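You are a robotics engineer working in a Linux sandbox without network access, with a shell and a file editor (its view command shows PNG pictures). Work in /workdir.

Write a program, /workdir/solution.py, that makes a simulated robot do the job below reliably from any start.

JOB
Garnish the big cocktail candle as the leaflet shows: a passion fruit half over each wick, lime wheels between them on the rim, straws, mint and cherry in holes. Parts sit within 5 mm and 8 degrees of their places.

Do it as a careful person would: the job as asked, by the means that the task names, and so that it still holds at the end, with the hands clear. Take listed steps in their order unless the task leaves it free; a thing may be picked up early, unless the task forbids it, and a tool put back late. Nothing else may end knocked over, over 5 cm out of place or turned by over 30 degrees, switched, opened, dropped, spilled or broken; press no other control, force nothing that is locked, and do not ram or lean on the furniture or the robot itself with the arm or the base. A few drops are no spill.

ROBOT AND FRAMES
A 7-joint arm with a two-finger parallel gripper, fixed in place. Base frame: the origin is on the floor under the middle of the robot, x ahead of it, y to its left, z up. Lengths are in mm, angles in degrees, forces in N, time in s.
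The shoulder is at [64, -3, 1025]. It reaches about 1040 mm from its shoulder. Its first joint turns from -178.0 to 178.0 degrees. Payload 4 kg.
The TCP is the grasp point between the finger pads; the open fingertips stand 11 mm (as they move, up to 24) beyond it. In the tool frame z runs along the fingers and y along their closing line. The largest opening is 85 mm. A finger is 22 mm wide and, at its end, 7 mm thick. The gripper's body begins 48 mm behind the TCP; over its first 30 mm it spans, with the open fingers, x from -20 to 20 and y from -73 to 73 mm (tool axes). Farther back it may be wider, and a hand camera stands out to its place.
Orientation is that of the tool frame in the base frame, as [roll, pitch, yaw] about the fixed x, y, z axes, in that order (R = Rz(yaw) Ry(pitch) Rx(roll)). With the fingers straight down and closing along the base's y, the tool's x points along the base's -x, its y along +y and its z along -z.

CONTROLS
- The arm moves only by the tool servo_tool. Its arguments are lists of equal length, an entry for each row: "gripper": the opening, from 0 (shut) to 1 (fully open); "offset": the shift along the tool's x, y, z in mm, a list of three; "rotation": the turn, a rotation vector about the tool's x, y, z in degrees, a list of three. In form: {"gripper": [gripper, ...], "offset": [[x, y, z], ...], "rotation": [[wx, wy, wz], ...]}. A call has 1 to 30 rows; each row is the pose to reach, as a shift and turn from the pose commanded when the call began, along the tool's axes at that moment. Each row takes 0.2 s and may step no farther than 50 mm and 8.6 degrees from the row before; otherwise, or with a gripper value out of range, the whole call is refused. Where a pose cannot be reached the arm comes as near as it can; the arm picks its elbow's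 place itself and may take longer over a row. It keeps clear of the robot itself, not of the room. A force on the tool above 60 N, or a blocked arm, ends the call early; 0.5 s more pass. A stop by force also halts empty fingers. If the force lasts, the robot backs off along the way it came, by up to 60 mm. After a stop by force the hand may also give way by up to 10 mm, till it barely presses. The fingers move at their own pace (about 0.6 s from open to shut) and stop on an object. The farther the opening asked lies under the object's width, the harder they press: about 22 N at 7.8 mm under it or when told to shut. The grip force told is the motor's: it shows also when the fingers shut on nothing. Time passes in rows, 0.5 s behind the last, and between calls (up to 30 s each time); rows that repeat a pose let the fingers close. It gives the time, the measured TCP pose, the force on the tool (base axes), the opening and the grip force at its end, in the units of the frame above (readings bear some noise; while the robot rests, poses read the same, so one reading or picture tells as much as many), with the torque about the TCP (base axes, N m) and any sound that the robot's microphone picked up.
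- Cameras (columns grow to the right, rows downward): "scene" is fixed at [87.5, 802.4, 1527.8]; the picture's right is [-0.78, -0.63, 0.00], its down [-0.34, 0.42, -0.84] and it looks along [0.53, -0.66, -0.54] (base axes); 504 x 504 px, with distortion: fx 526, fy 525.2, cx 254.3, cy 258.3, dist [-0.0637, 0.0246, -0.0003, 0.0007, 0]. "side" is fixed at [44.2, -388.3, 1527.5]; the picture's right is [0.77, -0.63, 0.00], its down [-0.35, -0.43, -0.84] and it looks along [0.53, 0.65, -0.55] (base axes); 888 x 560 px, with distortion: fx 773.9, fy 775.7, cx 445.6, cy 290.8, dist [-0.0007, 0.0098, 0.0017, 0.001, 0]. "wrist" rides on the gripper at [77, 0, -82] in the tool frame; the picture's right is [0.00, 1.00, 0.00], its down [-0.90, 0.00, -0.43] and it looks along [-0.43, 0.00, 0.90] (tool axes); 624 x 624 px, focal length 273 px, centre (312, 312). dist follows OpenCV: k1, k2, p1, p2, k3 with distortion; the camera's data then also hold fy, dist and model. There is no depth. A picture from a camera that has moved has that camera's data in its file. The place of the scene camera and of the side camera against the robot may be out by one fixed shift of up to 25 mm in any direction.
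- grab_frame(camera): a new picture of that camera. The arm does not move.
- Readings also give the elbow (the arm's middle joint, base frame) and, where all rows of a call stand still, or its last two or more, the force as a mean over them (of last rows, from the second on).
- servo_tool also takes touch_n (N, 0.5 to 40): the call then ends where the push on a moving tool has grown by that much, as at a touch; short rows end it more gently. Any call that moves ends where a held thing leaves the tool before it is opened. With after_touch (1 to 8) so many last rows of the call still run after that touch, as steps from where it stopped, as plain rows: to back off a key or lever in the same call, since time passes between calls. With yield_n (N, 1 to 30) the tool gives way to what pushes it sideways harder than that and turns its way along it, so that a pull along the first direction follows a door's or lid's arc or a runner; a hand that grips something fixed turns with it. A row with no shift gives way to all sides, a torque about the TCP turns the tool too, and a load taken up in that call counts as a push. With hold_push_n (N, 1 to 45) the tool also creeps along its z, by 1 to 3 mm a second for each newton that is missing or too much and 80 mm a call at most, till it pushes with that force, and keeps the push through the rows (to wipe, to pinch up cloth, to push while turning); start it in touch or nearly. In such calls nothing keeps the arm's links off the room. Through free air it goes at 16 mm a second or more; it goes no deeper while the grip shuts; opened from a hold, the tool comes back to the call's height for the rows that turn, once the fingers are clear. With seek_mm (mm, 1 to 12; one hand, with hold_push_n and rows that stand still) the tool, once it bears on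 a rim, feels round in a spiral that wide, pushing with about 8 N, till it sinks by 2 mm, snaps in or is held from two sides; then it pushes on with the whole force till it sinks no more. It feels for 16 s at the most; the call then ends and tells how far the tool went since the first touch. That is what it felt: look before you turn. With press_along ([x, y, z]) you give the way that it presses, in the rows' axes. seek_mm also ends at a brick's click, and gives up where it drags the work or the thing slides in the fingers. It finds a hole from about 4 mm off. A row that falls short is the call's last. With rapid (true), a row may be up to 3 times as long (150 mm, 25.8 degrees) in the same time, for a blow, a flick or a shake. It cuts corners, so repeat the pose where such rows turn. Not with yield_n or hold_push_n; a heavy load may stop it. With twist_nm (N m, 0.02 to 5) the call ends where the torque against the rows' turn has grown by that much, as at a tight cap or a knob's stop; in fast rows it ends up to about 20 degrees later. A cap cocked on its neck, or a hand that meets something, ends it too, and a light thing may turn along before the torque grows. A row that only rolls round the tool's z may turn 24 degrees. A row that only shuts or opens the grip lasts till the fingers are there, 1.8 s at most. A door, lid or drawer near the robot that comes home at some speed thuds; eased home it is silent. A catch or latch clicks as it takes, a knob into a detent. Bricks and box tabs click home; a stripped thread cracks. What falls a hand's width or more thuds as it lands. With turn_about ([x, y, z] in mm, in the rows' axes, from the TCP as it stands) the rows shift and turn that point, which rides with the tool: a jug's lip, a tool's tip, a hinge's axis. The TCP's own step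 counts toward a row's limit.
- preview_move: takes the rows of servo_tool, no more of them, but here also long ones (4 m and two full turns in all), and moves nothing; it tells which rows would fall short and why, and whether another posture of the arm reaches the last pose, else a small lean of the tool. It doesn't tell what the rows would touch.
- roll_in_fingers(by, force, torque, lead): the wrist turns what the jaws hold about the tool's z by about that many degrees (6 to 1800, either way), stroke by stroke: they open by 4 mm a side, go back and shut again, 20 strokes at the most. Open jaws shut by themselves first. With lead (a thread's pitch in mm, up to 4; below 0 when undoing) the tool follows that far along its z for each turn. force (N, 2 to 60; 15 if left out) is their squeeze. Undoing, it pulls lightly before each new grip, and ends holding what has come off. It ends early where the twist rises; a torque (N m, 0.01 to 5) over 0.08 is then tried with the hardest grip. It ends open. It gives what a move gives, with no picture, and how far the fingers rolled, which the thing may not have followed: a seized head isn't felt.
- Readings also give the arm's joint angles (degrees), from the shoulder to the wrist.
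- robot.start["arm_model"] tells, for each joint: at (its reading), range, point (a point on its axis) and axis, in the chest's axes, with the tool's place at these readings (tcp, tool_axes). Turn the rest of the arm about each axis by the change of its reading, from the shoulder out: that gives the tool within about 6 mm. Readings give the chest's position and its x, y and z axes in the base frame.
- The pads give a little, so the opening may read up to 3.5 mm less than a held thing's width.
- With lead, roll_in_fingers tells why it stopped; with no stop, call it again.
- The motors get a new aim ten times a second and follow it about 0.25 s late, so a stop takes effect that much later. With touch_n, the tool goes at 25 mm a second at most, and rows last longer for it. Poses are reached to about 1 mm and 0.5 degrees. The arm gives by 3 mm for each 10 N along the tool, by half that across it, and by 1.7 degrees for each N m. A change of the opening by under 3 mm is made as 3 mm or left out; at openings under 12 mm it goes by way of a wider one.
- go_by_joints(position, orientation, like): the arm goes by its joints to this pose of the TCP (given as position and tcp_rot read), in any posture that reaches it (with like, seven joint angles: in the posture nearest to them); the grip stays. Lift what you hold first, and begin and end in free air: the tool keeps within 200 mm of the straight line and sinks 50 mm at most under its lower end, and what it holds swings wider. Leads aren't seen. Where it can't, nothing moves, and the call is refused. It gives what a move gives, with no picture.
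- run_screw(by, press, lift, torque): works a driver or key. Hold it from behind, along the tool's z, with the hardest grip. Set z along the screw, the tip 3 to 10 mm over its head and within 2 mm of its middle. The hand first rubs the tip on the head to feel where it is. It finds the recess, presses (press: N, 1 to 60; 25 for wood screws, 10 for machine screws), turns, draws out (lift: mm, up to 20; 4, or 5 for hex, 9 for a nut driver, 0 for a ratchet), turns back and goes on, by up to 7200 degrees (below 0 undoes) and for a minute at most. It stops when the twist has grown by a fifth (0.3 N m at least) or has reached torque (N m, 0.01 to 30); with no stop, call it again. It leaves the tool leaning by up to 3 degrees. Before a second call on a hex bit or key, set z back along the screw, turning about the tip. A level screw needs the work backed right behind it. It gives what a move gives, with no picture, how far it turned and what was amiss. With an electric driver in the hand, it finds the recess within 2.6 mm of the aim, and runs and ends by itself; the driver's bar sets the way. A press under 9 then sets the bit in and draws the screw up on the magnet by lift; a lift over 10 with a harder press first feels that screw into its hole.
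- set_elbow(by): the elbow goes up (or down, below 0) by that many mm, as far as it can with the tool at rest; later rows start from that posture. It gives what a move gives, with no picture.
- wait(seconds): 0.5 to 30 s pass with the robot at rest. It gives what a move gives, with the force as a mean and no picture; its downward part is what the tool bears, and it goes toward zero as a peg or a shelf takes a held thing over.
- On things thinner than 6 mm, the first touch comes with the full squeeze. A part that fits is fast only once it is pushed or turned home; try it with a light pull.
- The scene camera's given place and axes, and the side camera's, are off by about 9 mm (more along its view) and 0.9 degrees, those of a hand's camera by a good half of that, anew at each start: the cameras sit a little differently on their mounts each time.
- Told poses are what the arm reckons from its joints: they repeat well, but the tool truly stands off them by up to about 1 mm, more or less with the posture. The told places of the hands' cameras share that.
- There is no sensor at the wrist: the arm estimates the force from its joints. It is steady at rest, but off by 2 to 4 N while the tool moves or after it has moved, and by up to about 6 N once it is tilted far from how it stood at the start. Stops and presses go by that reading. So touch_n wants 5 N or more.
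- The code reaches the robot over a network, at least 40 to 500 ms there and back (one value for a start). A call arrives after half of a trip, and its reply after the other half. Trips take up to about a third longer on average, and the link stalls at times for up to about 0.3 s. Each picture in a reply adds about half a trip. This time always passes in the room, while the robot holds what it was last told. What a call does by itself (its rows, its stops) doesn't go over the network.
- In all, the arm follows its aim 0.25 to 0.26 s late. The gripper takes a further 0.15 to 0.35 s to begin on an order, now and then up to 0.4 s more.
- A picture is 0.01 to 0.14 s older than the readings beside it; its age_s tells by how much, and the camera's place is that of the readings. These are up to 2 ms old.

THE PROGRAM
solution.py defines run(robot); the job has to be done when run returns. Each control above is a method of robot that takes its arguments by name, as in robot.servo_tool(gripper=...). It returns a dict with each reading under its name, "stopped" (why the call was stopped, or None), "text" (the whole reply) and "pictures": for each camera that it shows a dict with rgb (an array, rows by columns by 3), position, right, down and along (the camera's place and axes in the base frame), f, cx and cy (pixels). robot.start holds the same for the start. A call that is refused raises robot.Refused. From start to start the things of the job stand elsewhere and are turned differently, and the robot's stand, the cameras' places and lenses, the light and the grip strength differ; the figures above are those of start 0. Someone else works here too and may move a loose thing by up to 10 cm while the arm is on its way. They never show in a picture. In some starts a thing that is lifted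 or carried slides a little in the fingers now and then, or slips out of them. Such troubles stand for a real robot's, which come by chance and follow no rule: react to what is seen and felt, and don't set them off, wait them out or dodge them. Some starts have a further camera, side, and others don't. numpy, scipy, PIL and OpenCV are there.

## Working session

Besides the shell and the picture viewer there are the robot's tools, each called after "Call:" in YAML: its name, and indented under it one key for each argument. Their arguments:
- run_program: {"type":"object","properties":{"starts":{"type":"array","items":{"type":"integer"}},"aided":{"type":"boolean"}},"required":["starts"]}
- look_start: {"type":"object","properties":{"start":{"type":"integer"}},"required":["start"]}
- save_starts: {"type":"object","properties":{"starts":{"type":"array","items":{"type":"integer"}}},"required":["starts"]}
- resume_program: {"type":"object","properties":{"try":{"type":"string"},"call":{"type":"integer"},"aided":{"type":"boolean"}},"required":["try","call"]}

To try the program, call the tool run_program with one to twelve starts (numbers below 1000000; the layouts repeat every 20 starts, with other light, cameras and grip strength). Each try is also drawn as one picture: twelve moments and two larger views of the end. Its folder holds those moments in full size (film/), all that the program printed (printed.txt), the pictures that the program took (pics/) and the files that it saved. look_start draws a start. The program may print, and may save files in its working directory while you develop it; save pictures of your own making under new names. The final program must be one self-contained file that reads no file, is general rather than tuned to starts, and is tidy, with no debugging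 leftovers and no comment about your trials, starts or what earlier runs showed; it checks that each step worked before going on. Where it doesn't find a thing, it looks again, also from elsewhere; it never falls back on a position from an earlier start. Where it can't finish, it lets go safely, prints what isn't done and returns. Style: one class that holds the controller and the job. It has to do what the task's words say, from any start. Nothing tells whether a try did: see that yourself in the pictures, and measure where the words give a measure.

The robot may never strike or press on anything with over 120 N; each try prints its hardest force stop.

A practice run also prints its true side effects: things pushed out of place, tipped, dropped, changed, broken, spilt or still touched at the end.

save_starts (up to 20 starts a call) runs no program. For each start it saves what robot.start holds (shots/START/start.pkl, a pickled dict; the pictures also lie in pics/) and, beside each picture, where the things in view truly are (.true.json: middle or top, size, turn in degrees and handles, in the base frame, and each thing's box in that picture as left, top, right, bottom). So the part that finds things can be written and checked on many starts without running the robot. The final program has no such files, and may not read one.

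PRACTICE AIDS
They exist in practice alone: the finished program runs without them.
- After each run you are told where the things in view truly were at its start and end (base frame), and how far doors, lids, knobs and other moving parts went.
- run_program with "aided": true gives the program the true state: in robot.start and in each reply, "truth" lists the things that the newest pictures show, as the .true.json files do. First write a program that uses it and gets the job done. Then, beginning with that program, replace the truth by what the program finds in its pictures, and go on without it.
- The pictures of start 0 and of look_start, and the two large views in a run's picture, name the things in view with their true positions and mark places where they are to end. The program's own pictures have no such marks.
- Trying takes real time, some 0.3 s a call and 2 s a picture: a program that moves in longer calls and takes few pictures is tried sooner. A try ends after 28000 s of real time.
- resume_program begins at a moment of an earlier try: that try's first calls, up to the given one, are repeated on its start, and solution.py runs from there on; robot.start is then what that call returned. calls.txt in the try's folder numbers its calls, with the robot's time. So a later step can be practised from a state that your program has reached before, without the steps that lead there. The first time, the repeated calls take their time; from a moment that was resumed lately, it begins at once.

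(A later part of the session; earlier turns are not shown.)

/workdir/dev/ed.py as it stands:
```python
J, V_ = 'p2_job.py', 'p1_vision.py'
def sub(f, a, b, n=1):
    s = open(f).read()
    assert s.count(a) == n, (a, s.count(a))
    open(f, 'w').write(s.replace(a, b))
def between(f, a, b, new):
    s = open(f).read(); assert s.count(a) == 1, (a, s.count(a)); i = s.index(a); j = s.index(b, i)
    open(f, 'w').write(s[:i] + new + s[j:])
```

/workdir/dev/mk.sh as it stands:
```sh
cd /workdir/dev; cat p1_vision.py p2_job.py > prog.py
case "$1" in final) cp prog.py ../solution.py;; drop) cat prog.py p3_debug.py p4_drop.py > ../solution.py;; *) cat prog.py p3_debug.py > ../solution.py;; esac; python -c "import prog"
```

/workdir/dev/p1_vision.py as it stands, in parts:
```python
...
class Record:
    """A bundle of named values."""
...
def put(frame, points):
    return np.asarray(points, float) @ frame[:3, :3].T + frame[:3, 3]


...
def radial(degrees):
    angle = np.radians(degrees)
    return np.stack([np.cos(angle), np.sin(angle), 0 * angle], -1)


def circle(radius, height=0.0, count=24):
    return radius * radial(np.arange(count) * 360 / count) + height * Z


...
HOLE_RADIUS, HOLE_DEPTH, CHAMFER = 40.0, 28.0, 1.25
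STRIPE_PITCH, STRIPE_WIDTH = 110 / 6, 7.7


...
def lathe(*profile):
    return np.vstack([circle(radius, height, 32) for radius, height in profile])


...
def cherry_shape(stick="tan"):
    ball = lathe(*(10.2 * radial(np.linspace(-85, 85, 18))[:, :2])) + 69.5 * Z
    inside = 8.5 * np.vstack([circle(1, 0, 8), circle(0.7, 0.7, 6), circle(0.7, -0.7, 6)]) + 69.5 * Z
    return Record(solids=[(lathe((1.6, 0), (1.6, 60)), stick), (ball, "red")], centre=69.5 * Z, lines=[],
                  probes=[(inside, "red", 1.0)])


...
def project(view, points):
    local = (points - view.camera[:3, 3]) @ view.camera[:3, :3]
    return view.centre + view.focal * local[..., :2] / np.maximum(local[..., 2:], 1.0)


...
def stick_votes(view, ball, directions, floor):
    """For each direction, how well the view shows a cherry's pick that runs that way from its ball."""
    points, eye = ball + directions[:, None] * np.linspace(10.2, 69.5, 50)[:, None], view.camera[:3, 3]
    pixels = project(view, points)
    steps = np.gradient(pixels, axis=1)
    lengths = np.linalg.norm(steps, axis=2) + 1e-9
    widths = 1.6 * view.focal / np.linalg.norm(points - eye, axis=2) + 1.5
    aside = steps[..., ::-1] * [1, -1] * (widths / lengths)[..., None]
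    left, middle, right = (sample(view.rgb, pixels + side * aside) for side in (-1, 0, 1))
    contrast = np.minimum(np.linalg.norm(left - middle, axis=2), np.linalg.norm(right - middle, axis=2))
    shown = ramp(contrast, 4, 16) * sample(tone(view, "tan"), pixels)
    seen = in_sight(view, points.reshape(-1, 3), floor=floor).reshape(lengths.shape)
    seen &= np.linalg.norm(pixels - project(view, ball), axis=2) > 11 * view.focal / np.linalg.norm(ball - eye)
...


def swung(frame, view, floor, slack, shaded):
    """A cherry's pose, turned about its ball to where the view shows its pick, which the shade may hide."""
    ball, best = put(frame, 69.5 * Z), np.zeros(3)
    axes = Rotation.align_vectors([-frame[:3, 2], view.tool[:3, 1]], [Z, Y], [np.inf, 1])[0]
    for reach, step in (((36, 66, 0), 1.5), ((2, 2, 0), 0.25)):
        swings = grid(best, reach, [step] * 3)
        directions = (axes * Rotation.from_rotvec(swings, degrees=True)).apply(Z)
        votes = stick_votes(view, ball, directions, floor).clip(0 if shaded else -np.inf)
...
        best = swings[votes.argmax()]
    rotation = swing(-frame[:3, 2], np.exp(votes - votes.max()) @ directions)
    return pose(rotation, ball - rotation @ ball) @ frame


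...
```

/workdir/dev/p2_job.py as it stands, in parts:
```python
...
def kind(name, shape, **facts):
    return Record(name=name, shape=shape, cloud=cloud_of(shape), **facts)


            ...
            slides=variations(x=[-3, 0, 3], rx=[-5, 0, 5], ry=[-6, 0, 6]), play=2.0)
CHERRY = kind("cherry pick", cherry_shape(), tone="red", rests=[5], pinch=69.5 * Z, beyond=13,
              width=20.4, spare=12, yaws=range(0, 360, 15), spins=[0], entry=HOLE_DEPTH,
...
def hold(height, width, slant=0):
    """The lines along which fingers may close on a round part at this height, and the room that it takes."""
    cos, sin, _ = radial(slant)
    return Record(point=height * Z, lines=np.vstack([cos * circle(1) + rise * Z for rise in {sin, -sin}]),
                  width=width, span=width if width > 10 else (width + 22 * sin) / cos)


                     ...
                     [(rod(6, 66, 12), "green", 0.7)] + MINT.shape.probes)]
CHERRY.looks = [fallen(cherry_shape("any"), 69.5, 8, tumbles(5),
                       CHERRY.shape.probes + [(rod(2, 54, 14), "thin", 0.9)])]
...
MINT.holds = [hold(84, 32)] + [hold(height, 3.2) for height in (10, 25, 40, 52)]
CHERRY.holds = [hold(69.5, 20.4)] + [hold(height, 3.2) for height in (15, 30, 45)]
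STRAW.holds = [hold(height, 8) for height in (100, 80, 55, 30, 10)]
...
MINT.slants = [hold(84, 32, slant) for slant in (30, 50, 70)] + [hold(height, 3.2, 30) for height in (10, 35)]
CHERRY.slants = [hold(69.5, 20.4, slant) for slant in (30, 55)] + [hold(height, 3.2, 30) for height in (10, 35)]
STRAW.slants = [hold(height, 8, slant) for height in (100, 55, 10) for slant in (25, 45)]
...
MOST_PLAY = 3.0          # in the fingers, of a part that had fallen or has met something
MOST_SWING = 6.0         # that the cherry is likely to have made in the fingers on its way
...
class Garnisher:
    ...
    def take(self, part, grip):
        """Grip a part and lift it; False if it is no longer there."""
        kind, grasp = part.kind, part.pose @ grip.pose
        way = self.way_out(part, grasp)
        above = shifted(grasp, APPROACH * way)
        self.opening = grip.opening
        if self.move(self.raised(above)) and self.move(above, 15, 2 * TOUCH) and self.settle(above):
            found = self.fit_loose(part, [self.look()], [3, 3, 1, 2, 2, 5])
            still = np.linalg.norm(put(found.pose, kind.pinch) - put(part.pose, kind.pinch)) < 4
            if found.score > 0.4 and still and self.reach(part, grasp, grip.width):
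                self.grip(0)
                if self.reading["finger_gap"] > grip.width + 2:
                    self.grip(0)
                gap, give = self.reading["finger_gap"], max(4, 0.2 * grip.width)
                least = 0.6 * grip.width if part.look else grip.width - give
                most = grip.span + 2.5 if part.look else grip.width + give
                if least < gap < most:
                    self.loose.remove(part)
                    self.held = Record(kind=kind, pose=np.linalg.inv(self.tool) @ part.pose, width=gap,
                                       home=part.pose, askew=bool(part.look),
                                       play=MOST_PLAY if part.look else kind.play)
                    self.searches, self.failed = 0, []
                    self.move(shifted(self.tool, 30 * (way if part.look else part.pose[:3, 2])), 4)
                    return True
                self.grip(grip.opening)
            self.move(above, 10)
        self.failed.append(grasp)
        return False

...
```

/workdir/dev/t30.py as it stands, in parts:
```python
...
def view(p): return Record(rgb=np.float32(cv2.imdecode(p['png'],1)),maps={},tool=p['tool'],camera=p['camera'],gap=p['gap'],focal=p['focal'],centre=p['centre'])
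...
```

```bash
cd /workdir/dev; python - <<'E'
from ed import *
sub(J,'''                                       home=part.pose, askew=bool(part.look),
                                       play=MOST_PLAY if part.look else kind.play)
''','''                                       home=part.pose, askew=bool(part.look), swing=MOST_SWING,
                                       play=MOST_PLAY if part.look else kind.play)
''')
sub(V_,'''    ball = lathe(*(10.2 * radial(np.linspace(-85, 85, 18))[:, :2])) + 69.5 * Z
    inside = 8.5 * np.vstack([circle(1, 0, 8), circle(0.7, 0.7, 6), circle(0.7, -0.7, 6)]) + 69.5 * Z
    return Record(solids=[(lathe((1.6, 0), (1.6, 60)), stick), (ball, "red")], centre=69.5 * Z, lines=[],
                  probes=[(inside, "red", 1.0)])
''','''    ball = lathe(*(BALL_RADIUS * radial(np.linspace(-85, 85, 18))[:, :2])) + BALL_HEIGHT * Z
    inside = 8.5 * np.vstack([circle(1, 0, 8), circle(0.7, 0.7, 6), circle(0.7, -0.7, 6)]) + BALL_HEIGHT * Z
    return Record(solids=[(lathe((PICK_RADIUS, 0), (PICK_RADIUS, 60)), stick), (ball, "red")], centre=BALL_HEIGHT * Z,
                  lines=[], probes=[(inside, "red", 1.0)])
''')
sub(V_,'''STRIPE_PITCH, STRIPE_WIDTH = 110 / 6, 7.7
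''','''STRIPE_PITCH, STRIPE_WIDTH = 110 / 6, 7.7                 # of a straw
BALL_RADIUS, BALL_HEIGHT, PICK_RADIUS = 10.2, 69.5, 1.6   # of the cherry
''')
sub(V_,'''    points, eye = ball + directions[:, None] * np.linspace(10.2, 69.5, 50)[:, None], view.camera[:3, 3]
    pixels = project(view, points)
''','''    points = ball + directions[:, None] * np.linspace(BALL_RADIUS, BALL_HEIGHT, 50)[:, None]
    pixels, eye = project(view, points), view.camera[:3, 3]
''')
sub(V_,"widths = 1.6 * view.focal","widths = PICK_RADIUS * view.focal")
sub(V_,'''    seen &= np.linalg.norm(pixels - project(view, ball), axis=2) > 11 * view.focal / np.linalg.norm(ball - eye)
''','''    outline = (BALL_RADIUS + 0.8) * view.focal / np.linalg.norm(ball - eye)
    seen &= np.linalg.norm(pixels - project(view, ball), axis=2) > outline
''')
sub(V_,"put(frame, 69.5 * Z), np.zeros(3)","put(frame, BALL_HEIGHT * Z), np.zeros(3)")
sub(J,"pinch=69.5 * Z","pinch=BALL_HEIGHT * Z")
sub(J,'cherry_shape("any"), 69.5, 8','cherry_shape("any"), BALL_HEIGHT, 8')
sub(J,"[hold(69.5, 20.4)]","[hold(BALL_HEIGHT, 20.4)]")
sub(J,"CHERRY.slants = [hold(69.5, 20.4, slant) for slant in (30, 55)] + [hold(height, 3.2, 30) for height in (10, 35)]",
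      "CHERRY.slants = ([hold(BALL_HEIGHT, 20.4, slant) for slant in (30, 55)]\n                 + [hold(height, 3.2, 30) for height in (10, 35)])")
E
cp p1_vision.py p1_v6.py; cp p2_job.py p2_v6.py; sh mk.sh final; cp ../solution.py final_v2.py
awk 'length>120' ../solution.py; python -m pyflakes ../solution.py 2>&1 | head; grep -n "69\.5\|open(\|truth\|print(" ../solution.py; python t36.py | grep -E "024_73|024_215|011_26"; diff final_v1.py final_v2.py
```

```text
python3.13: No module named pyflakes
193:BALL_RADIUS, BALL_HEIGHT, PICK_RADIUS = 10.2, 69.5, 1.6   # of the cherry
1501:            print("The candle is garnished.")
1504:            print(f"Stopped: {trouble}. Not done: {missing}.")
011_26/v069   n 4 -12.7,  1.1[-12, -1]   -12.7, -0.0[-12, -1]   -13.0, -0.3[-12,  0] p -13.1, -0.6[ 99, 99] b 0.7s
024_215/v076  n24   1.0,  1.0[  1,  0]     0.9,  0.5[  1,  0]     0.4,  0.2[  1, -3] p   0.4, -0.0[  1, -3] b   1.1, -0.1[  1, -3]   0.7s
024_73/v077   n 7 -18.2,  2.1[ -7,-22]   -17.5,  2.6[ -7,-27]   -17.6,  2.6[ -6,-28]   -17.6,  2.9[ -6,-28]   -17.6,  3.0[ -6,-28]   0.8s
192c192,193
< STRIPE_PITCH, STRIPE_WIDTH = 110 / 6, 7.7
---
> STRIPE_PITCH, STRIPE_WIDTH = 110 / 6, 7.7                 # of a straw
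> BALL_RADIUS, BALL_HEIGHT, PICK_RADIUS = 10.2, 69.5, 1.6   # of the cherry
241,244c242,245
<     ball = lathe(*(10.2 * radial(np.linspace(-85, 85, 18))[:, :2])) + 69.5 * Z
<     inside = 8.5 * np.vstack([circle(1, 0, 8), circle(0.7, 0.7, 6), circle(0.7, -0.7, 6)]) + 69.5 * Z
<     return Record(solids=[(lathe((1.6, 0), (1.6, 60)), stick), (ball, "red")], centre=69.5 * Z, lines=[],
<                   probes=[(inside, "red", 1.0)])
---
>     ball = lathe(*(BALL_RADIUS * radial(np.linspace(-85, 85, 18))[:, :2])) + BALL_HEIGHT * Z
>     inside = 8.5 * np.vstack([circle(1, 0, 8), circle(0.7, 0.7, 6), circle(0.7, -0.7, 6)]) + BALL_HEIGHT * Z
>     return Record(solids=[(lathe((PICK_RADIUS, 0), (PICK_RADIUS, 60)), stick), (ball, "red")], centre=BALL_HEIGHT * Z,
>                   lines=[], probes=[(inside, "red", 1.0)])
333c334
<             "tan": lambda: (ramp(r / g, 1.15, 1.25) * ramp(r / g, 2.0, 1.7)
---
>             "tan": lambda: (ramp((r - g) / (abs(r - b) + 1), 0.24, 0.36) * ramp(r / g, 2.0, 1.7)
348c349
<             "paper": lambda: ramp(b / r, 0.8, 0.88),
---
>             "paper": lambda: ramp(b / r, 0.8, 0.88) * ramp(b / r - cv2.blur(b / r, (61, 61)), 0, 0.03),
589a591,621
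> def stick_votes(view, ball, directions, floor):
>     """For each direction, how well the view shows a cherry's pick that runs that way from its ball."""
>     points = ball + directions[:, None] * np.linspace(BALL_RADIUS, BALL_HEIGHT, 50)[:, None]
>     pixels, eye = project(view, points), view.camera[:3, 3]
>     steps = np.gradient(pixels, axis=1)
>     lengths = np.linalg.norm(steps, axis=2) + 1e-9
>     widths = PICK_RADIUS * view.focal / np.linalg.norm(points - eye, axis=2) + 1.5
>     aside = steps[..., ::-1] * [1, -1] * (widths / lengths)[..., None]
>     left, middle, right = (sample(view.rgb, pixels + side * aside) for side in (-1, 0, 1))
>     contrast = np.minimum(np.linalg.norm(left - middle, axis=2), np.linalg.norm(right - middle, axis=2))
>     shown = ramp(contrast, 4, 16) * sample(tone(view, "tan"), pixels)
>     seen = in_sight(view, points.reshape(-1, 3), floor=floor).reshape(lengths.shape)
>     outline = (BALL_RADIUS + 0.8) * view.focal / np.linalg.norm(ball - eye)
>     seen &= np.linalg.norm(pixels - project(view, ball), axis=2) > outline
>     return np.sum((shown - 0.45) * seen * lengths, axis=1)
> 
> 
> def swung(frame, view, floor, slack, shaded):
>     """A cherry's pose, turned about its ball to where the view shows its pick, which the shade may hide."""
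>     ball, best = put(frame, BALL_HEIGHT * Z), np.zeros(3)
>     axes = Rotation.align_vectors([-frame[:3, 2], view.tool[:3, 1]], [Z, Y], [np.inf, 1])[0]
>     for reach, step in (((36, 66, 0), 1.5), ((2, 2, 0), 0.25)):
>         swings = grid(best, reach, [step] * 3)
>         directions = (axes * Rotation.from_rotvec(swings, degrees=True)).apply(Z)
>         votes = stick_votes(view, ball, directions, floor).clip(0 if shaded else -np.inf)
>         votes -= np.minimum(np.sum((swings / slack) ** 2, axis=1), 15)
>         best = swings[votes.argmax()]
>     rotation = swing(-frame[:3, 2], np.exp(votes - votes.max()) @ directions)
>     return pose(rotation, ball - rotation @ ball) @ frame
> 
> 
612c644,645
< # slides: shifts and turns in the fingers from which to start looking for it.
---
> # slides: shifts and turns in the fingers from which to start looking for it; play: how far it may
> # shift across the pads as they close.
615c648
<              slides=variations(x=[-4, 0, 4], ry=[-6, 0, 6]))
---
>              slides=variations(x=[-4, 0, 4], ry=[-6, 0, 6]), play=0.6)
618c651
<             slides=variations(x=[-4, 0, 4], z=[-3, 3]))
---
>             slides=variations(x=[-4, 0, 4], z=[-3, 3]), play=0.6)
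621,622c654,655
<             slides=variations(x=[-3, 0, 3], rx=[-5, 0, 5], ry=[-6, 0, 6]))
< CHERRY = kind("cherry pick", cherry_shape(), tone="red", rests=[5], pinch=69.5 * Z, beyond=13,
---
>             slides=variations(x=[-3, 0, 3], rx=[-5, 0, 5], ry=[-6, 0, 6]), play=2.0)
> CHERRY = kind("cherry pick", cherry_shape(), tone="red", rests=[5], pinch=BALL_HEIGHT * Z, beyond=13,
624c657
<               slides=variations(x=[-3, 3], rx=[-10, -5, 0, 5, 10], ry=[-8, 0, 8]))
---
>               slides=variations(x=[-3, 0, 3]), play=0.5)
627c660
<              slides=variations(ry=[-5, 0, 5], rz=[0, 120, 240]))
---
>              slides=variations(ry=[-5, 0, 5], rz=[0, 120, 240]), play=0.6)
628a662
> CHERRY.ball = CHERRY.shape.but(solids=CHERRY.shape.solids[1:])
648c682
< CHERRY.looks = [fallen(cherry_shape("any"), 69.5, 8, tumbles(5),
---
> CHERRY.looks = [fallen(cherry_shape("any"), BALL_HEIGHT, 8, tumbles(5),
656c690
< CHERRY.holds = [hold(69.5, 20.4)] + [hold(height, 3.2) for height in (15, 30, 45)]
---
> CHERRY.holds = [hold(BALL_HEIGHT, 20.4)] + [hold(height, 3.2) for height in (15, 30, 45)]
661c695,696
< CHERRY.slants = [hold(69.5, 20.4, slant) for slant in (30, 55)] + [hold(height, 3.2, 30) for height in (10, 35)]
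---
> CHERRY.slants = ([hold(BALL_HEIGHT, 20.4, slant) for slant in (30, 55)]
>                  + [hold(height, 3.2, 30) for height in (10, 35)])
688a724,725
> MOST_PLAY = 3.0          # in the fingers, of a part that had fallen or has met something
> MOST_SWING = 6.0         # that the cherry is likely to have made in the fingers on its way
1247c1284,1285
<                                        home=part.pose, askew=bool(part.look))
---
>                                        home=part.pose, askew=bool(part.look), swing=MOST_SWING,
>                                        play=MOST_PLAY if part.look else kind.play)
1291c1329
<     def measure_held(self, view, least=0.45):
---
>     def measure_held(self, view, shaded=False):
1293c1331,1333
<         kind, guess, others = self.held.kind, view.tool @ self.held.pose, self.occluders(self.held)
---
>         held, kind, others = self.held, self.held.kind, self.occluders(self.held)
>         guess, floor = view.tool @ held.pose, self.candle[2, 3] + 1
>         shape = CHERRY.ball if kind is CHERRY else kind.shape
1295,1296c1335,1336
<         slack, floor = np.array([3, 1.5, 3, 5, 5, 5]), self.candle[2, 3] + 1
<         found = self.fit_part(kind.shape, guess, [view], slack, kind.slides, others, floor, axes)
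---
>         slack = [held.play, 1.5, 3.5] + [0.01 if kind is CHERRY else 5] * 3
>         found = self.fit_part(shape, guess, [view], slack, kind.slides, others, floor, axes)
1300c1340,1341
<             farther = self.fit_part(kind.shape, guess, [view], 3 * slack, starts, others, floor, axes)
---
>             farther = self.fit_part(shape, guess, [view], [9, 4.5, 9, *np.multiply(3, slack[3:])], starts, others,
>                                     floor, axes)
1302,1304c1343,1347
<         if found.score > 0.45:
<             self.held.pose = np.linalg.inv(view.tool) @ found.pose
<         return found.score > least
---
>         frame = found.pose if found.score > 0.45 else guess
>         if kind is CHERRY:   # it swings easily; each look makes its direction surer
>             frame, held.swing = swung(frame, view, floor, held.swing, shaded), max(held.swing / 2.5, 1)
>         held.pose = np.linalg.inv(view.tool) @ frame
>         return found.score > (0.22 if shaded else 0.45)
1319a1363
>             self.held.swing = MOST_SWING
1348c1392
<         seen, frame = self.measure_held(view, least=0.22), self.tool @ self.held.pose   # it is in the hand's shade now
---
>         seen, frame = self.measure_held(view, shaded=True), self.tool @ self.held.pose
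1368a1413
>             self.held.play = min(2 * self.held.play, MOST_PLAY)
```

Call:
run_program:
  starts: [400,401,402,403,404,405,406,407,408,409]
  aided: false

```text
start 400: the program ran to its end; ended at 627 s after 453 calls; force stops 0; side effects: none; picture: runs/026_start400/film.png
truly, at the start (base frame, mm): big cocktail candle middle [511.0, 178.0, 956.0], turned -96.0 degrees; passion fruit half middle [464.0, 427.0, 919.0], turned -85.0 degrees; passion fruit half middle [530.0, 432.0, 919.0], turned -85.0 degrees; passion fruit half middle [595.0, 437.0, 919.0], turned -85.0 degrees; lime wheel middle [479.0, 338.0, 937.0], turned -85.0 degrees; lime wheel middle [537.0, 342.0, 937.0], turned -85.0 degrees; lime wheel middle [594.0, 347.0, 937.0], turned -85.0 degrees; striped wax straw middle [585.0, -34.0, 961.0], turned -90.0 degrees; striped wax straw middle [584.0, -114.0, 961.0], turned -90.0 degrees; cherry pick middle [503.0, -115.0, 946.0], turned -90.0 degrees; mint sprig middle [503.0, -34.0, 955.0], turned -91.0 degrees; pick board middle [545.0, -74.0, 915.0], turned -90.0 degrees; fruit board middle [533.0, 387.0, 917.0], turned -85.0 degrees; garnish leaflet middle [760.0, 365.0, 1033.0], turned -90.0 degrees
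truly, at the end (base frame, mm): big cocktail candle middle [511.0, 178.0, 956.0], turned -96.0 degrees; passion fruit half middle [489.0, 149.0, 989.0], turned -42.0 degrees; passion fruit half middle [548.0, 174.0, 989.0], turned -142.0 degrees; passion fruit half middle [497.0, 211.0, 989.0], turned -114.0 degrees; lime wheel middle [541.0, 107.0, 1005.0], turned -68.0 degrees; lime wheel middle [557.0, 240.0, 1005.0], turned -124.0 degrees; lime wheel middle [434.0, 187.0, 1005.0], turned -5.0 degrees; striped wax straw middle [534.0, 210.0, 1005.0], turned -155.0 degrees; striped wax straw middle [527.0, 141.0, 1005.0], turned 60.0 degrees; cherry pick middle [471.0, 182.0, 990.0], turned -7.0 degrees; mint sprig middle [509.0, 176.0, 998.0], turned -126.0 degrees; fruit board middle [533.0, 387.0, 917.0], turned -85.0 degrees; garnish leaflet middle [760.0, 365.0, 1033.0], turned -90.0 degrees; pick board middle [544.0, -74.0, 915.0], turned -90.0 degrees; steel pouring jug middle [859.0, 84.0, 978.0], turned 38.0 degrees
truly, parts that move: kitchen scale tare button slides from 0 (shut) to 2 (open) mm: -0 at the start, -0 to -0 on the way, -0 at the end
The candle is garnished.

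start 401: the program ran to its end; ended at 630 s after 454 calls; force stops 0; side effects: none; picture: runs/026_start401/film.png
truly, at the start (base frame, mm): big cocktail candle middle [622.0, -46.0, 956.0], turned -91.0 degrees; passion fruit half middle [554.0, 288.0, 919.0], turned -51.0 degrees; passion fruit half middle [632.0, 277.0, 919.0], turned -87.0 degrees; passion fruit half middle [702.0, 299.0, 919.0], turned 23.0 degrees; lime wheel middle [579.0, 184.0, 937.0], turned -87.0 degrees; lime wheel middle [636.0, 187.0, 937.0], turned -87.0 degrees; lime wheel middle [694.0, 190.0, 937.0], turned -87.0 degrees; striped wax straw middle [666.0, -206.0, 961.0], turned -100.0 degrees; striped wax straw middle [652.0, -285.0, 961.0], turned -100.0 degrees; cherry pick middle [572.0, -272.0, 946.0], turned -100.0 degrees; mint sprig middle [585.0, -193.0, 955.0], turned -100.0 degrees
truly, at the end (base frame, mm): big cocktail candle middle [622.0, -46.0, 956.0], turned -91.0 degrees; passion fruit half middle [659.0, -47.0, 989.0], turned -142.0 degrees; passion fruit half middle [604.0, -77.0, 989.0], turned -37.0 degrees; passion fruit half middle [604.0, -16.0, 989.0], turned -67.0 degrees; lime wheel middle [663.0, 20.0, 1005.0], turned 57.0 degrees; lime wheel middle [660.0, -113.0, 1005.0], turned 119.0 degrees; lime wheel middle [545.0, -45.0, 1005.0], turned -2.0 degrees; striped wax straw middle [642.0, -81.0, 1005.0], turned -135.0 degrees; striped wax straw middle [642.0, -12.0, 1005.0], turned -33.0 degrees; cherry pick middle [581.0, -46.0, 990.0], turned 9.0 degrees; mint sprig middle [626.0, -47.0, 998.0], turned 0.0 degrees; pick board middle [619.0, -238.0, 915.0], turned -100.0 degrees; fruit board middle [634.0, 232.0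, 917.0], turned -87.0 degrees; garnish leaflet middle [860.0, 215.0, 1033.0], turned -90.0 degrees; steel pouring jug middle [959.0, -66.0, 978.0], turned 38.0 degrees; waxy teaspoon middle [871.0, -225.0, 907.0], turned -1.0 degrees
truly, parts that move: kitchen scale tare button slides from 0 (shut) to 2 (open) mm: -0 at the start, -0 to -0 on the way, -0 at the end
The candle is garnished.

start 402: the program ran to its end; ended at 653 s after 422 calls; force stops 0; side effects: none; picture: runs/026_start402/film.png
truly, at the start (base frame, mm): big cocktail candle middle [481.0, 107.0, 956.0], turned -54.0 degrees; passion fruit half middle [414.0, 375.0, 919.0], turned -90.0 degrees; passion fruit half middle [480.0, 375.0, 919.0], turned -90.0 degrees; passion fruit half middle [546.0, 375.0, 919.0], turned -90.0 degrees; lime wheel middle [422.0, 285.0, 937.0], turned -90.0 degrees; lime wheel middle [480.0, 285.0, 937.0], turned -90.0 degrees; lime wheel middle [538.0, 285.0, 937.0], turned -90.0 degrees; striped wax straw middle [524.0, -93.0, 961.0], turned -98.0 degrees; striped wax straw middle [513.0, -173.0, 961.0], turned -98.0 degrees; cherry pick middle [432.0, -163.0, 946.0], turned -98.0 degrees; mint sprig middle [443.0, -84.0, 955.0], turned -98.0 degrees; pick board middle [479.0, -128.0, 915.0], turned -98.0 degrees; fruit board middle [480.0, 330.0, 917.0], turned -90.0 degrees; garnish leaflet middle [710.0, 315.0, 1033.0], turned -90.0 degrees
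truly, at the end (base frame, mm): big cocktail candle middle [481.0, 107.0, 956.0], turned -54.0 degrees; passion fruit half middle [485.0, 71.0, 989.0], turned 6.0 degrees; passion fruit half middle [510.0, 128.0, 989.0], turned 166.0 degrees; passion fruit half middle [448.0, 122.0, 989.0], turned -164.0 degrees; lime wheel middle [473.0, 184.0, 1005.0], turned 96.0 degrees; lime wheel middle [418.0, 62.0, 1005.0], turned -144.0 degrees; lime wheel middle [552.0, 76.0, 1005.0], turned -22.0 degrees; striped wax straw middle [476.0, 147.0, 1005.0], turned -157.0 degrees; striped wax straw middle [518.0, 91.0, 1005.0], turned -59.0 degrees; cherry pick middle [449.0, 82.0, 990.0], turned -22.0 degrees; mint sprig middle [480.0, 104.0, 998.0], turned -84.0 degrees; fruit board middle [480.0, 330.0, 917.0], turned -90.0 degrees; garnish leaflet middle [710.0, 315.0, 1033.0], turned -90.0 degrees; pick board middle [479.0, -128.0, 915.0], turned -98.0 degrees; steel pouring jug middle [809.0, 34.0, 978.0], turned 38.0 degrees
truly, parts that move: kitchen scale tare button slides from 0 (shut) to 2 (open) mm: -0 at the start, -0 to -0 on the way, -0 at the end
The candle is garnished.

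start 403: the program ran to its end; ended at 620 s after 443 calls; force stops 0; side effects: none; picture: runs/026_start403/film.png
truly, at the start (base frame, mm): big cocktail candle middle [469.0, 41.0, 956.0], turned -99.0 degrees; passion fruit half middle [414.0, 325.0, 919.0], turned -90.0 degrees; passion fruit half middle [480.0, 325.0, 919.0], turned -90.0 degrees; passion fruit half middle [546.0, 325.0, 919.0], turned -90.0 degrees; lime wheel middle [422.0, 235.0, 937.0], turned -90.0 degrees; lime wheel middle [480.0, 235.0, 937.0], turned -90.0 degrees; lime wheel middle [538.0, 235.0, 937.0], turned -90.0 degrees; striped wax straw middle [528.0, -146.0, 961.0], turned -93.0 degrees; striped wax straw middle [525.0, -225.0, 961.0], turned -93.0 degrees; cherry pick middle [443.0, -223.0, 946.0], turned -93.0 degrees; mint sprig middle [447.0, -143.0, 955.0], turned -93.0 degrees; pick board middle [487.0, -183.0, 915.0], turned -93.0 degrees; fruit board middle [480.0, 280.0, 917.0], turned -90.0 degrees
truly, at the end (base frame, mm): big cocktail candle middle [473.0, -24.0, 956.0], turned -99.0 degrees; passion fruit half middle [451.0, -52.0, 989.0], turned -60.0 degrees; passion fruit half middle [510.0, -30.0, 989.0], turned 137.0 degrees; passion fruit half middle [460.0, 9.0, 989.0], turned 173.0 degrees; lime wheel middle [522.0, 36.0, 1005.0], turned 51.0 degrees; lime wheel middle [397.0, -13.0, 1005.0], turned -7.0 degrees; lime wheel middle [502.0, -96.0, 1005.0], turned -67.0 degrees; striped wax straw middle [498.0, 7.0, 1005.0], turned -58.0 degrees; striped wax straw middle [487.0, -62.0, 1005.0], turned 37.0 degrees; cherry pick middle [434.0, -17.0, 990.0], turned -32.0 degrees; mint sprig middle [476.0, -23.0, 998.0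], turned -9.0 degrees; pick board middle [486.0, -183.0, 915.0], turned -93.0 degrees; waxy teaspoon middle [721.0, -175.0, 907.0], turned -1.0 degrees; fruit board middle [480.0, 280.0, 917.0], turned -90.0 degrees; steel pouring jug middle [809.0, -16.0, 978.0], turned 38.0 degrees; garnish leaflet middle [710.0, 265.0, 1033.0], turned -90.0 degrees
truly, parts that move: kitchen scale tare button slides from 0 (shut) to 2 (open) mm: -0 at the start, -0 to -0 on the way, -0 at the end
The candle is garnished.

start 404: the program ran to its end; ended at 648 s after 432 calls; force stops 0; side effects: none; picture: runs/026_start404/film.png
truly, at the start (base frame, mm): big cocktail candle middle [411.0, -52.0, 956.0], turned -98.0 degrees; passion fruit half middle [378.0, 249.0, 919.0], turned -96.0 degrees; passion fruit half middle [444.0, 241.0, 919.0], turned -96.0 degrees; passion fruit half middle [509.0, 234.0, 919.0], turned -96.0 degrees; lime wheel middle [376.0, 158.0, 937.0], turned -96.0 degrees; lime wheel middle [434.0, 152.0, 937.0], turned -96.0 degrees; lime wheel middle [491.0, 145.0, 937.0], turned -96.0 degrees; striped wax straw middle [482.0, -242.0, 961.0], turned -88.0 degrees; striped wax straw middle [485.0, -322.0, 961.0], turned -88.0 degrees; cherry pick middle [404.0, -326.0, 946.0], turned -88.0 degrees; mint sprig middle [401.0, -246.0, 955.0], turned -88.0 degrees; pick board middle [444.0, -284.0, 915.0], turned -88.0 degrees
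truly, at the end (base frame, mm): big cocktail candle middle [411.0, -52.0, 956.0], turned -98.0 degrees; passion fruit half middle [447.0, -56.0, 989.0], turned 168.0 degrees; passion fruit half middle [389.0, -79.0, 989.0], turned -56.0 degrees; passion fruit half middle [398.0, -19.0, 989.0], turned 175.0 degrees; lime wheel middle [458.0, 9.0, 1005.0], turned 52.0 degrees; lime wheel middle [441.0, -123.0, 1005.0], turned -66.0 degrees; lime wheel middle [334.0, -41.0, 1005.0], turned -7.0 degrees; striped wax straw middle [435.0, -20.0, 1005.0], turned -48.0 degrees; striped wax straw middle [426.0, -89.0, 1005.0], turned 54.0 degrees; cherry pick middle [372.0, -45.0, 990.0], turned -8.0 degrees; mint sprig middle [413.0, -51.0, 998.0], turned -8.0 degrees; pick board middle [444.0, -283.0, 915.0], turned -88.0 degrees; fruit board middle [439.0, 197.0, 917.0], turned -96.0 degrees; garnish leaflet middle [660.0, 165.0, 1033.0], turned -90.0 degrees; steel pouring jug middle [759.0, -116.0, 978.0], turned 38.0 degrees
truly, parts that move: kitchen scale tare button slides from 0 (shut) to 2 (open) mm: -0 at the start, -0 to -0 on the way, -0 at the end
The candle is garnished.

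start 405: the program ran to its end; ended at 632 s after 424 calls; force stops 0; side effects: none; picture: runs/026_start405/film.png
truly, at the start (base frame, mm): big cocktail candle middle [646.0, 28.0, 956.0], turned -91.0 degrees; passion fruit half middle [562.0, 340.0, 919.0], turned 8.0 degrees; passion fruit half middle [632.0, 329.0, 919.0], turned -90.0 degrees; passion fruit half middle [698.0, 329.0, 919.0], turned -90.0 degrees; lime wheel middle [574.0, 238.0, 937.0], turned -90.0 degrees; lime wheel middle [632.0, 239.0, 937.0], turned -90.0 degrees; lime wheel middle [690.0, 239.0, 937.0], turned -90.0 degrees; striped wax straw middle [668.0, -153.0, 961.0], turned -100.0 degrees; striped wax straw middle [654.0, -232.0, 961.0], turned -100.0 degrees; cherry pick middle [574.0, -219.0, 946.0], turned -100.0 degrees; mint sprig middle [588.0, -140.0, 955.0], turned -100.0 degrees; fruit board middle [632.0, 284.0, 917.0], turned -90.0 degrees
truly, at the end (base frame, mm): big cocktail candle middle [646.0, 28.0, 956.0], turned -91.0 degrees; passion fruit half middle [682.0, 27.0, 989.0], turned -80.0 degrees; passion fruit half middle [628.0, -3.0, 989.0], turned -31.0 degrees; passion fruit half middle [629.0, 59.0, 989.0], turned 180.0 degrees; lime wheel middle [684.0, -39.0, 1005.0], turned -61.0 degrees; lime wheel middle [686.0, 95.0, 1005.0], turned 60.0 degrees; lime wheel middle [569.0, 29.0, 1005.0], turned 0.0 degrees; striped wax straw middle [666.0, -7.0, 1005.0], turned -131.0 degrees; striped wax straw middle [666.0, 63.0, 1005.0], turned -50.0 degrees; cherry pick middle [607.0, 29.0, 990.0], turned 9.0 degrees; mint sprig middle [645.0, 27.0, 998.0], turned -122.0 degrees; pick board middle [622.0, -185.0, 915.0], turned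 -100.0 degrees; garnish leaflet middle [860.0, 265.0, 1033.0], turned -90.0 degrees; fruit board middle [632.0, 284.0, 917.0], turned -90.0 degrees; steel pouring jug middle [959.0, -16.0, 978.0], turned 38.0 degrees; waxy teaspoon middle [871.0, -175.0, 907.0], turned -1.0 degrees
truly, parts that move: kitchen scale tare button slides from 0 (shut) to 2 (open) mm: -0 at the start, -0 to -0 on the way, -0 at the end
The candle is garnished.

start 406: the program ran to its end; ended at 660 s after 472 calls; force stops 0; side effects: none; picture: runs/026_start406/film.png
truly, at the start (base frame, mm): big cocktail candle middle [437.0, 8.0, 956.0], turned -83.0 degrees; passion fruit half middle [364.0, 275.0, 919.0], turned -90.0 degrees; passion fruit half middle [430.0, 275.0, 919.0], turned -90.0 degrees; passion fruit half middle [496.0, 275.0, 919.0], turned -90.0 degrees; lime wheel middle [372.0, 185.0, 937.0], turned -90.0 degrees; lime wheel middle [430.0, 185.0, 937.0], turned -90.0 degrees; lime wheel middle [488.0, 185.0, 937.0], turned -90.0 degrees; striped wax straw middle [494.0, -172.0, 961.0], turned -92.0 degrees; striped wax straw middle [491.0, -252.0, 961.0], turned -92.0 degrees; cherry pick middle [410.0, -251.0, 946.0], turned -92.0 degrees; mint sprig middle [412.0, -170.0, 955.0], turned -92.0 degrees; fruit board middle [430.0, 230.0, 917.0], turned -90.0 degrees; garnish leaflet middle [660.0, 215.0, 1033.0], turned -90.0 degrees; kitchen scale tare button middle [594.0, 475.0, 919.0], slid to -0.0 (shut 0.0, open 2.0)
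truly, at the end (base frame, mm): big cocktail candle middle [437.0, 8.0, 956.0], turned -83.0 degrees; passion fruit half middle [422.0, -25.0, 989.0], turned -23.0 degrees; passion fruit half middle [415.0, 36.0, 989.0], turned 178.0 degrees; passion fruit half middle [473.0, 13.0, 989.0], turned -112.0 degrees; lime wheel middle [468.0, 79.0, 1005.0], turned 65.0 degrees; lime wheel middle [360.0, -2.0, 1005.0], turned 7.0 degrees; lime wheel middle [485.0, -54.0, 1005.0], turned -51.0 degrees; striped wax straw middle [453.0, 44.0, 1005.0], turned -61.0 degrees; striped wax straw middle [461.0, -25.0, 1005.0], turned 12.0 degrees; cherry pick middle [398.0, 4.0, 990.0], turned 25.0 degrees; mint sprig middle [434.0, 5.0, 998.0], turned -114.0 degrees; pick board middle [453.0, -211.0, 915.0], turned -92.0 degrees; fruit board middle [430.0, 230.0, 917.0], turned -90.0 degrees; garnish leaflet middle [660.0, 215.0, 1033.0], turned -90.0 degrees; steel pouring jug middle [759.0, -66.0, 978.0], turned 38.0 degrees
truly, parts that move: kitchen scale tare button slides from 0 (shut) to 2 (open) mm: -0 at the start, -0 to -0 on the way, -0 at the end
The candle is garnished.

start 407: the program ran to its end; ended at 730 s after 446 calls; force stops 0; side effects: none; picture: runs/026_start407/film.png
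truly, at the start (base frame, mm): big cocktail candle middle [586.0, 34.0, 956.0], turned -80.0 degrees; passion fruit half middle [513.0, 317.0, 919.0], turned -92.0 degrees; passion fruit half middle [579.0, 315.0, 919.0], turned -92.0 degrees; passion fruit half middle [664.0, 324.0, 919.0], turned 161.0 degrees; lime wheel middle [518.0, 226.0, 937.0], turned -92.0 degrees; lime wheel middle [576.0, 225.0, 937.0], turned -92.0 degrees; lime wheel middle [634.0, 223.0, 937.0], turned -92.0 degrees; striped wax straw middle [641.0, -127.0, 961.0], turned -94.0 degrees; striped wax straw middle [635.0, -207.0, 961.0], turned -94.0 degrees; cherry pick middle [553.0, -202.0, 946.0], turned -94.0 degrees; mint sprig middle [559.0, -122.0, 955.0], turned -94.0 degrees; pick board middle [598.0, -164.0, 915.0], turned -94.0 degrees; fruit board middle [578.0, 270.0, 917.0], turned -92.0 degrees
truly, at the end (base frame, mm): big cocktail candle middle [586.0, 34.0, 956.0], turned -80.0 degrees; passion fruit half middle [574.0, 0.0, 989.0], turned -22.0 degrees; passion fruit half middle [562.0, 62.0, 989.0], turned 149.0 degrees; passion fruit half middle [622.0, 40.0, 989.0], turned 15.0 degrees; lime wheel middle [510.0, 21.0, 1005.0], turned 10.0 degrees; lime wheel middle [637.0, -24.0, 1005.0], turned -49.0 degrees; lime wheel middle [613.0, 106.0, 1005.0], turned 69.0 degrees; striped wax straw middle [599.0, 72.0, 1005.0], turned 71.0 degrees; striped wax straw middle [612.0, 2.0, 1005.0], turned 23.0 degrees; cherry pick middle [547.0, 26.0, 990.0], turned -114.0 degrees; mint sprig middle [585.0, 36.0, 998.0], turned 131.0 degrees; pick board middle [598.0, -164.0, 915.0], turned -94.0 degrees; fruit board middle [578.0, 270.0, 917.0], turned -92.0 degrees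; garnish leaflet middle [810.0, 265.0, 1033.0], turned -90.0 degrees; steel pouring jug middle [909.0, -16.0, 978.0], turned 38.0 degrees; waxy teaspoon middle [821.0, -175.0, 907.0], turned -1.0 degrees
truly, parts that move: kitchen scale tare button slides from 0 (shut) to 2 (open) mm: -0 at the start, -0 to -0 on the way, -0 at the end
The candle is garnished.

start 408: the program ran to its end; ended at 588 s after 430 calls; force stops 0; side effects: none; picture: runs/026_start408/film.png
truly, at the start (base frame, mm): big cocktail candle middle [500.0, -51.0, 956.0], turned -90.0 degrees; passion fruit half middle [399.0, 234.0, 919.0], turned -146.0 degrees; passion fruit half middle [481.0, 225.0, 919.0], turned -90.0 degrees; passion fruit half middle [559.0, 219.0, 919.0], turned -59.0 degrees; lime wheel middle [424.0, 135.0, 937.0], turned -90.0 degrees; lime wheel middle [482.0, 135.0, 937.0], turned -90.0 degrees; lime wheel middle [540.0, 135.0, 937.0], turned -90.0 degrees; striped wax straw middle [520.0, -251.0, 961.0], turned -96.0 degrees; striped wax straw middle [512.0, -331.0, 961.0], turned -96.0 degrees; cherry pick middle [430.0, -324.0, 946.0], turned -96.0 degrees; mint sprig middle [438.0, -244.0, 955.0], turned -96.0 degrees; pick board middle [476.0, -287.0, 915.0], turned -96.0 degrees
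truly, at the end (base frame, mm): big cocktail candle middle [500.0, -51.0, 956.0], turned -90.0 degrees; passion fruit half middle [483.0, -82.0, 989.0], turned -106.0 degrees; passion fruit half middle [535.0, -50.0, 989.0], turned 171.0 degrees; passion fruit half middle [482.0, -20.0, 989.0], turned -161.0 degrees; lime wheel middle [539.0, 16.0, 1005.0], turned 58.0 degrees; lime wheel middle [537.0, -118.0, 1005.0], turned -62.0 degrees; lime wheel middle [422.0, -50.0, 1005.0], turned -2.0 degrees; striped wax straw middle [520.0, -16.0, 1005.0], turned -168.0 degrees; striped wax straw middle [519.0, -85.0, 1005.0], turned -114.0 degrees; cherry pick middle [459.0, -50.0, 990.0], turned 13.0 degrees; mint sprig middle [504.0, -49.0, 998.0], turned 0.0 degrees; garnish leaflet middle [710.0, 165.0, 1033.0], turned -90.0 degrees; fruit board middle [482.0, 180.0, 917.0], turned -90.0 degrees; pick board middle [476.0, -287.0, 915.0], turned -96.0 degrees; steel pouring jug middle [809.0, -116.0, 978.0], turned 38.0 degrees; waxy teaspoon middle [721.0, -275.0, 907.0], turned -1.0 degrees
truly, parts that move: kitchen scale tare button slides from 0 (shut) to 2 (open) mm: -0 at the start, -0 to -0 on the way, -0 at the end
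The candle is garnished.

start 409: the program ran to its end; ended at 747 s after 426 calls; force stops 0; side effects: none; picture: runs/026_start409/film.png
truly, at the start (base frame, mm): big cocktail candle middle [520.0, 101.0, 956.0], turned -115.0 degrees; passion fruit half middle [464.0, 375.0, 919.0], turned -90.0 degrees; passion fruit half middle [530.0, 375.0, 919.0], turned -90.0 degrees; passion fruit half middle [600.0, 365.0, 919.0], turned -100.0 degrees; lime wheel middle [472.0, 285.0, 937.0], turned -90.0 degrees; lime wheel middle [530.0, 285.0, 937.0], turned -90.0 degrees; lime wheel middle [588.0, 285.0, 937.0], turned -90.0 degrees; striped wax straw middle [555.0, -87.0, 961.0], turned -81.0 degrees; striped wax straw middle [568.0, -165.0, 961.0], turned -81.0 degrees; cherry pick middle [488.0, -180.0, 946.0], turned -81.0 degrees; mint sprig middle [475.0, -101.0, 955.0], turned -81.0 degrees; pick board middle [522.0, -132.0, 915.0], turned -81.0 degrees; fruit board middle [530.0, 330.0, 917.0], turned -90.0 degrees
truly, at the end (base frame, mm): big cocktail candle middle [520.0, 101.0, 956.0], turned -115.0 degrees; passion fruit half middle [491.0, 81.0, 989.0], turned -56.0 degrees; passion fruit half middle [552.0, 86.0, 989.0], turned 15.0 degrees; passion fruit half middle [517.0, 138.0, 989.0], turned 45.0 degrees; lime wheel middle [527.0, 24.0, 1005.0], turned 95.0 degrees; lime wheel middle [450.0, 135.0, 1005.0], turned -27.0 degrees; lime wheel middle [584.0, 146.0, 1005.0], turned -145.0 degrees; striped wax straw middle [553.0, 124.0, 1005.0], turned 119.0 degrees; striped wax straw middle [523.0, 61.0, 1005.0], turned 8.0 degrees; cherry pick middle [483.0, 117.0, 990.0], turned -86.0 degrees; mint sprig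 middle [522.0, 99.0, 998.0], turned -25.0 degrees; fruit board middle [530.0, 330.0, 917.0], turned -90.0 degrees; pick board middle [522.0, -132.0, 915.0], turned -81.0 degrees; garnish leaflet middle [760.0, 315.0, 1033.0], turned -90.0 degrees; steel pouring jug middle [859.0, 34.0, 978.0], turned 38.0 degrees
truly, parts that move: kitchen scale tare button slides from 0 (shut) to 2 (open) mm: -0 at the start, -0 to -0 on the way, -0 at the end
The candle is garnished.
```

```bash
cd /workdir/dev; cmp final_v2.py ../solution.py && echo "solution = final_v2"; cat chk.py; python chk.py <<'E'
400: 511 178 -96 | 489 149 989 548 174 989 497 211 989 | 541 107 1005 -68 557 240 1005 -124 434 187 1005 -5 | 534 210 1005 527 141 1005 | 471 182 990 | 509 176 998 -126
401: 622 -46 -91 | 659 -47 989 604 -77 989 604 -16 989 | 663 20 1005 57 660 -113 1005 119 545 -45 1005 -2 | 642 -81 1005 642 -12 1005 | 581 -46 990 | 626 -47 998 0
402: 481 107 -54 | 485 71 989 510 128 989 448 122 989 | 473 184 1005 96 418 62 1005 -144 552 76 1005 -22 | 476 147 1005 518 91 1005 | 449 82 990 | 480 104 998 -84
403: 473 -24 -99 | 451 -52 989 510 -30 989 460 9 989 | 522 36 1005 51 397 -13 1005 -7 502 -96 1005 -67 | 498 7 1005 487 -62 1005 | 434 -17 990 | 476 -23 998 -9
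404: 411 -52 -98 | 447 -56 989 389 -79 989 398 -19 989 | 458 9 1005 52 441 -123 1005 -66 334 -41 1005 -7 | 435 -20 1005 426 -89 1005 | 372 -45 990 | 413 -51 998 -8
405: 646 28 -91 | 682 27 989 628 -3 989 629 59 989 | 684 -39 1005 -61 686 95 1005 60 569 29 1005 0 | 666 -7 1005 666 63 1005 | 607 29 990 | 645 27 998 -122
406: 437 8 -83 | 422 -25 989 415 36 989 473 13 989 | 468 79 1005 65 360 -2 1005 7 485 -54 1005 -51 | 453 44 1005 461 -25 1005 | 398 4 990 | 434 5 998 -114
407: 586 34 -80 | 574 0 989 562 62 989 622 40 989 | 510 21 1005 10 637 -24 1005 -49 613 106 1005 69 | 599 72 1005 612 2 1005 | 547 26 990 | 585 36 998 131
408: 500 -51 -90 | 483 -82 989 535 -50 989 482 -20 989 | 539 16 1005 58 537 -118 1005 -62 422 -50 1005 -2 | 520 -16 1005 519 -85 1005 | 459 -50 990 | 504 -49 998 0
409: 520 101 -115 | 491 81 989 552 86 989 517 138 989 | 527 24 1005 95 450 135 1005 -27 584 146 1005 -145 | 553 124 1005 523 61 1005 | 483 117 990 | 522 99 998 -25
E
cat seq.py; for s in 400 401 402 403 404 405 406 407 408 409; do echo -n "$s pics $(ls ../runs/026_start$s/pics/*wrist.png | wc -l) "; done; echo; head -5 ../runs/026_start406/calls.txt | cut -c1-200
```

```text
solution = final_v2
"""usage: paste 'start: candle x y yaw | x y z yaw ...' lines"""
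import sys,re,numpy as np
def rad(a): return np.array([np.cos(np.radians(a)),np.sin(np.radians(a))])
for line in sys.stdin:
    if not line.strip(): continue
    s,rest=line.split(':'); g=[np.array(x.split(),float) for x in rest.split('|')]
    c,yaw=g[0][:2],g[0][2]-90
    out=[]
    for name,pts,r,angs,z in (('fruit',g[1].reshape(-1,3),36,(60,180,300),989),('lime',g[2].reshape(-1,4),77.5,(0,120,240),1005),('straw',g[3].reshape(-1,3),40,(120,240),1005),('cherry',g[4].reshape(-1,3),40,(0,),990),('mint',g[5].reshape(-1,4),0,(0,),998)):
        e=[];t=[]
        for a in angs:
            goal=np.append(c+r*rad(yaw+a),z); d=np.linalg.norm(pts[:,:3]-goal,axis=1); e.append(d.min())
            if name=='lime': t.append(abs((pts[d.argmin(),3]-yaw-a+90)%180-90))
            if name=='mint': t.append(abs((pts[0,3]-yaw-60+60)%120-60))
        out.append('%s %.1f'%(name,max(e))+(' /%.0f°'%max(t) if t else ''))
    print(s,'  '.join(out))
400 fruit 1.2  lime 1.5 /2°  straw 0.6  cherry 0.3  mint 2.8 /0°
401 fruit 1.6  lime 1.2 /2°  straw 0.7  cherry 1.2  mint 4.1 /1°
402 fruit 0.4  lime 0.6 /2°  straw 0.8  cherry 1.5  mint 3.2 /0°
403 fruit 1.5  lime 1.3 /2°  straw 0.7  cherry 0.9  mint 3.2 /0°
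404 fruit 1.4  lime 1.3 /2°  straw 0.8  cherry 1.6  mint 2.2 /0°
405 fruit 0.7  lime 0.9 /1°  straw 0.9  cherry 1.0  mint 1.4 /1°
406 fruit 0.9  lime 1.4 /2°  straw 1.1  cherry 1.1  mint 4.2 /1°
407 fruit 1.0  lime 1.8 /1°  straw 1.4  cherry 1.1  mint 2.2 /1°
408 fruit 1.4  lime 1.8 /2°  straw 1.2  cherry 1.4  mint 4.5 /0°
409 fruit 1.1  lime 1.3 /2°  straw 0.5  cherry 1.2  mint 2.8 /0°
import sys,glob,json,numpy as np
for d in sys.argv[1:]:
    F=sorted(glob.glob('/workdir/runs/%s/pics/*wrist.json'%d)); o=[]
    for k,f in enumerate(F):
        j=json.load(open(f)); R=np.array([j['right'],j['down'],j['along']]).T
        p=np.array(j['position'])+R@[0,34.4,106.8]
        if k>=13: o.append('%d:%d,%d,%d'%(k,*(p/10).round()))
    print(d,' '.join(o))
400 pics 102 401 pics 101 402 pics 93 403 pics 101 404 pics 94 405 pics 93 406 pics 104 407 pics 100 408 pics 94 409 pics 93 
1 1.4 s servo_tool
2 9.4 s go_by_joints
3 10.4 s servo_tool
4 10.5 s grab_frame
5 12.5 s servo_tool
```

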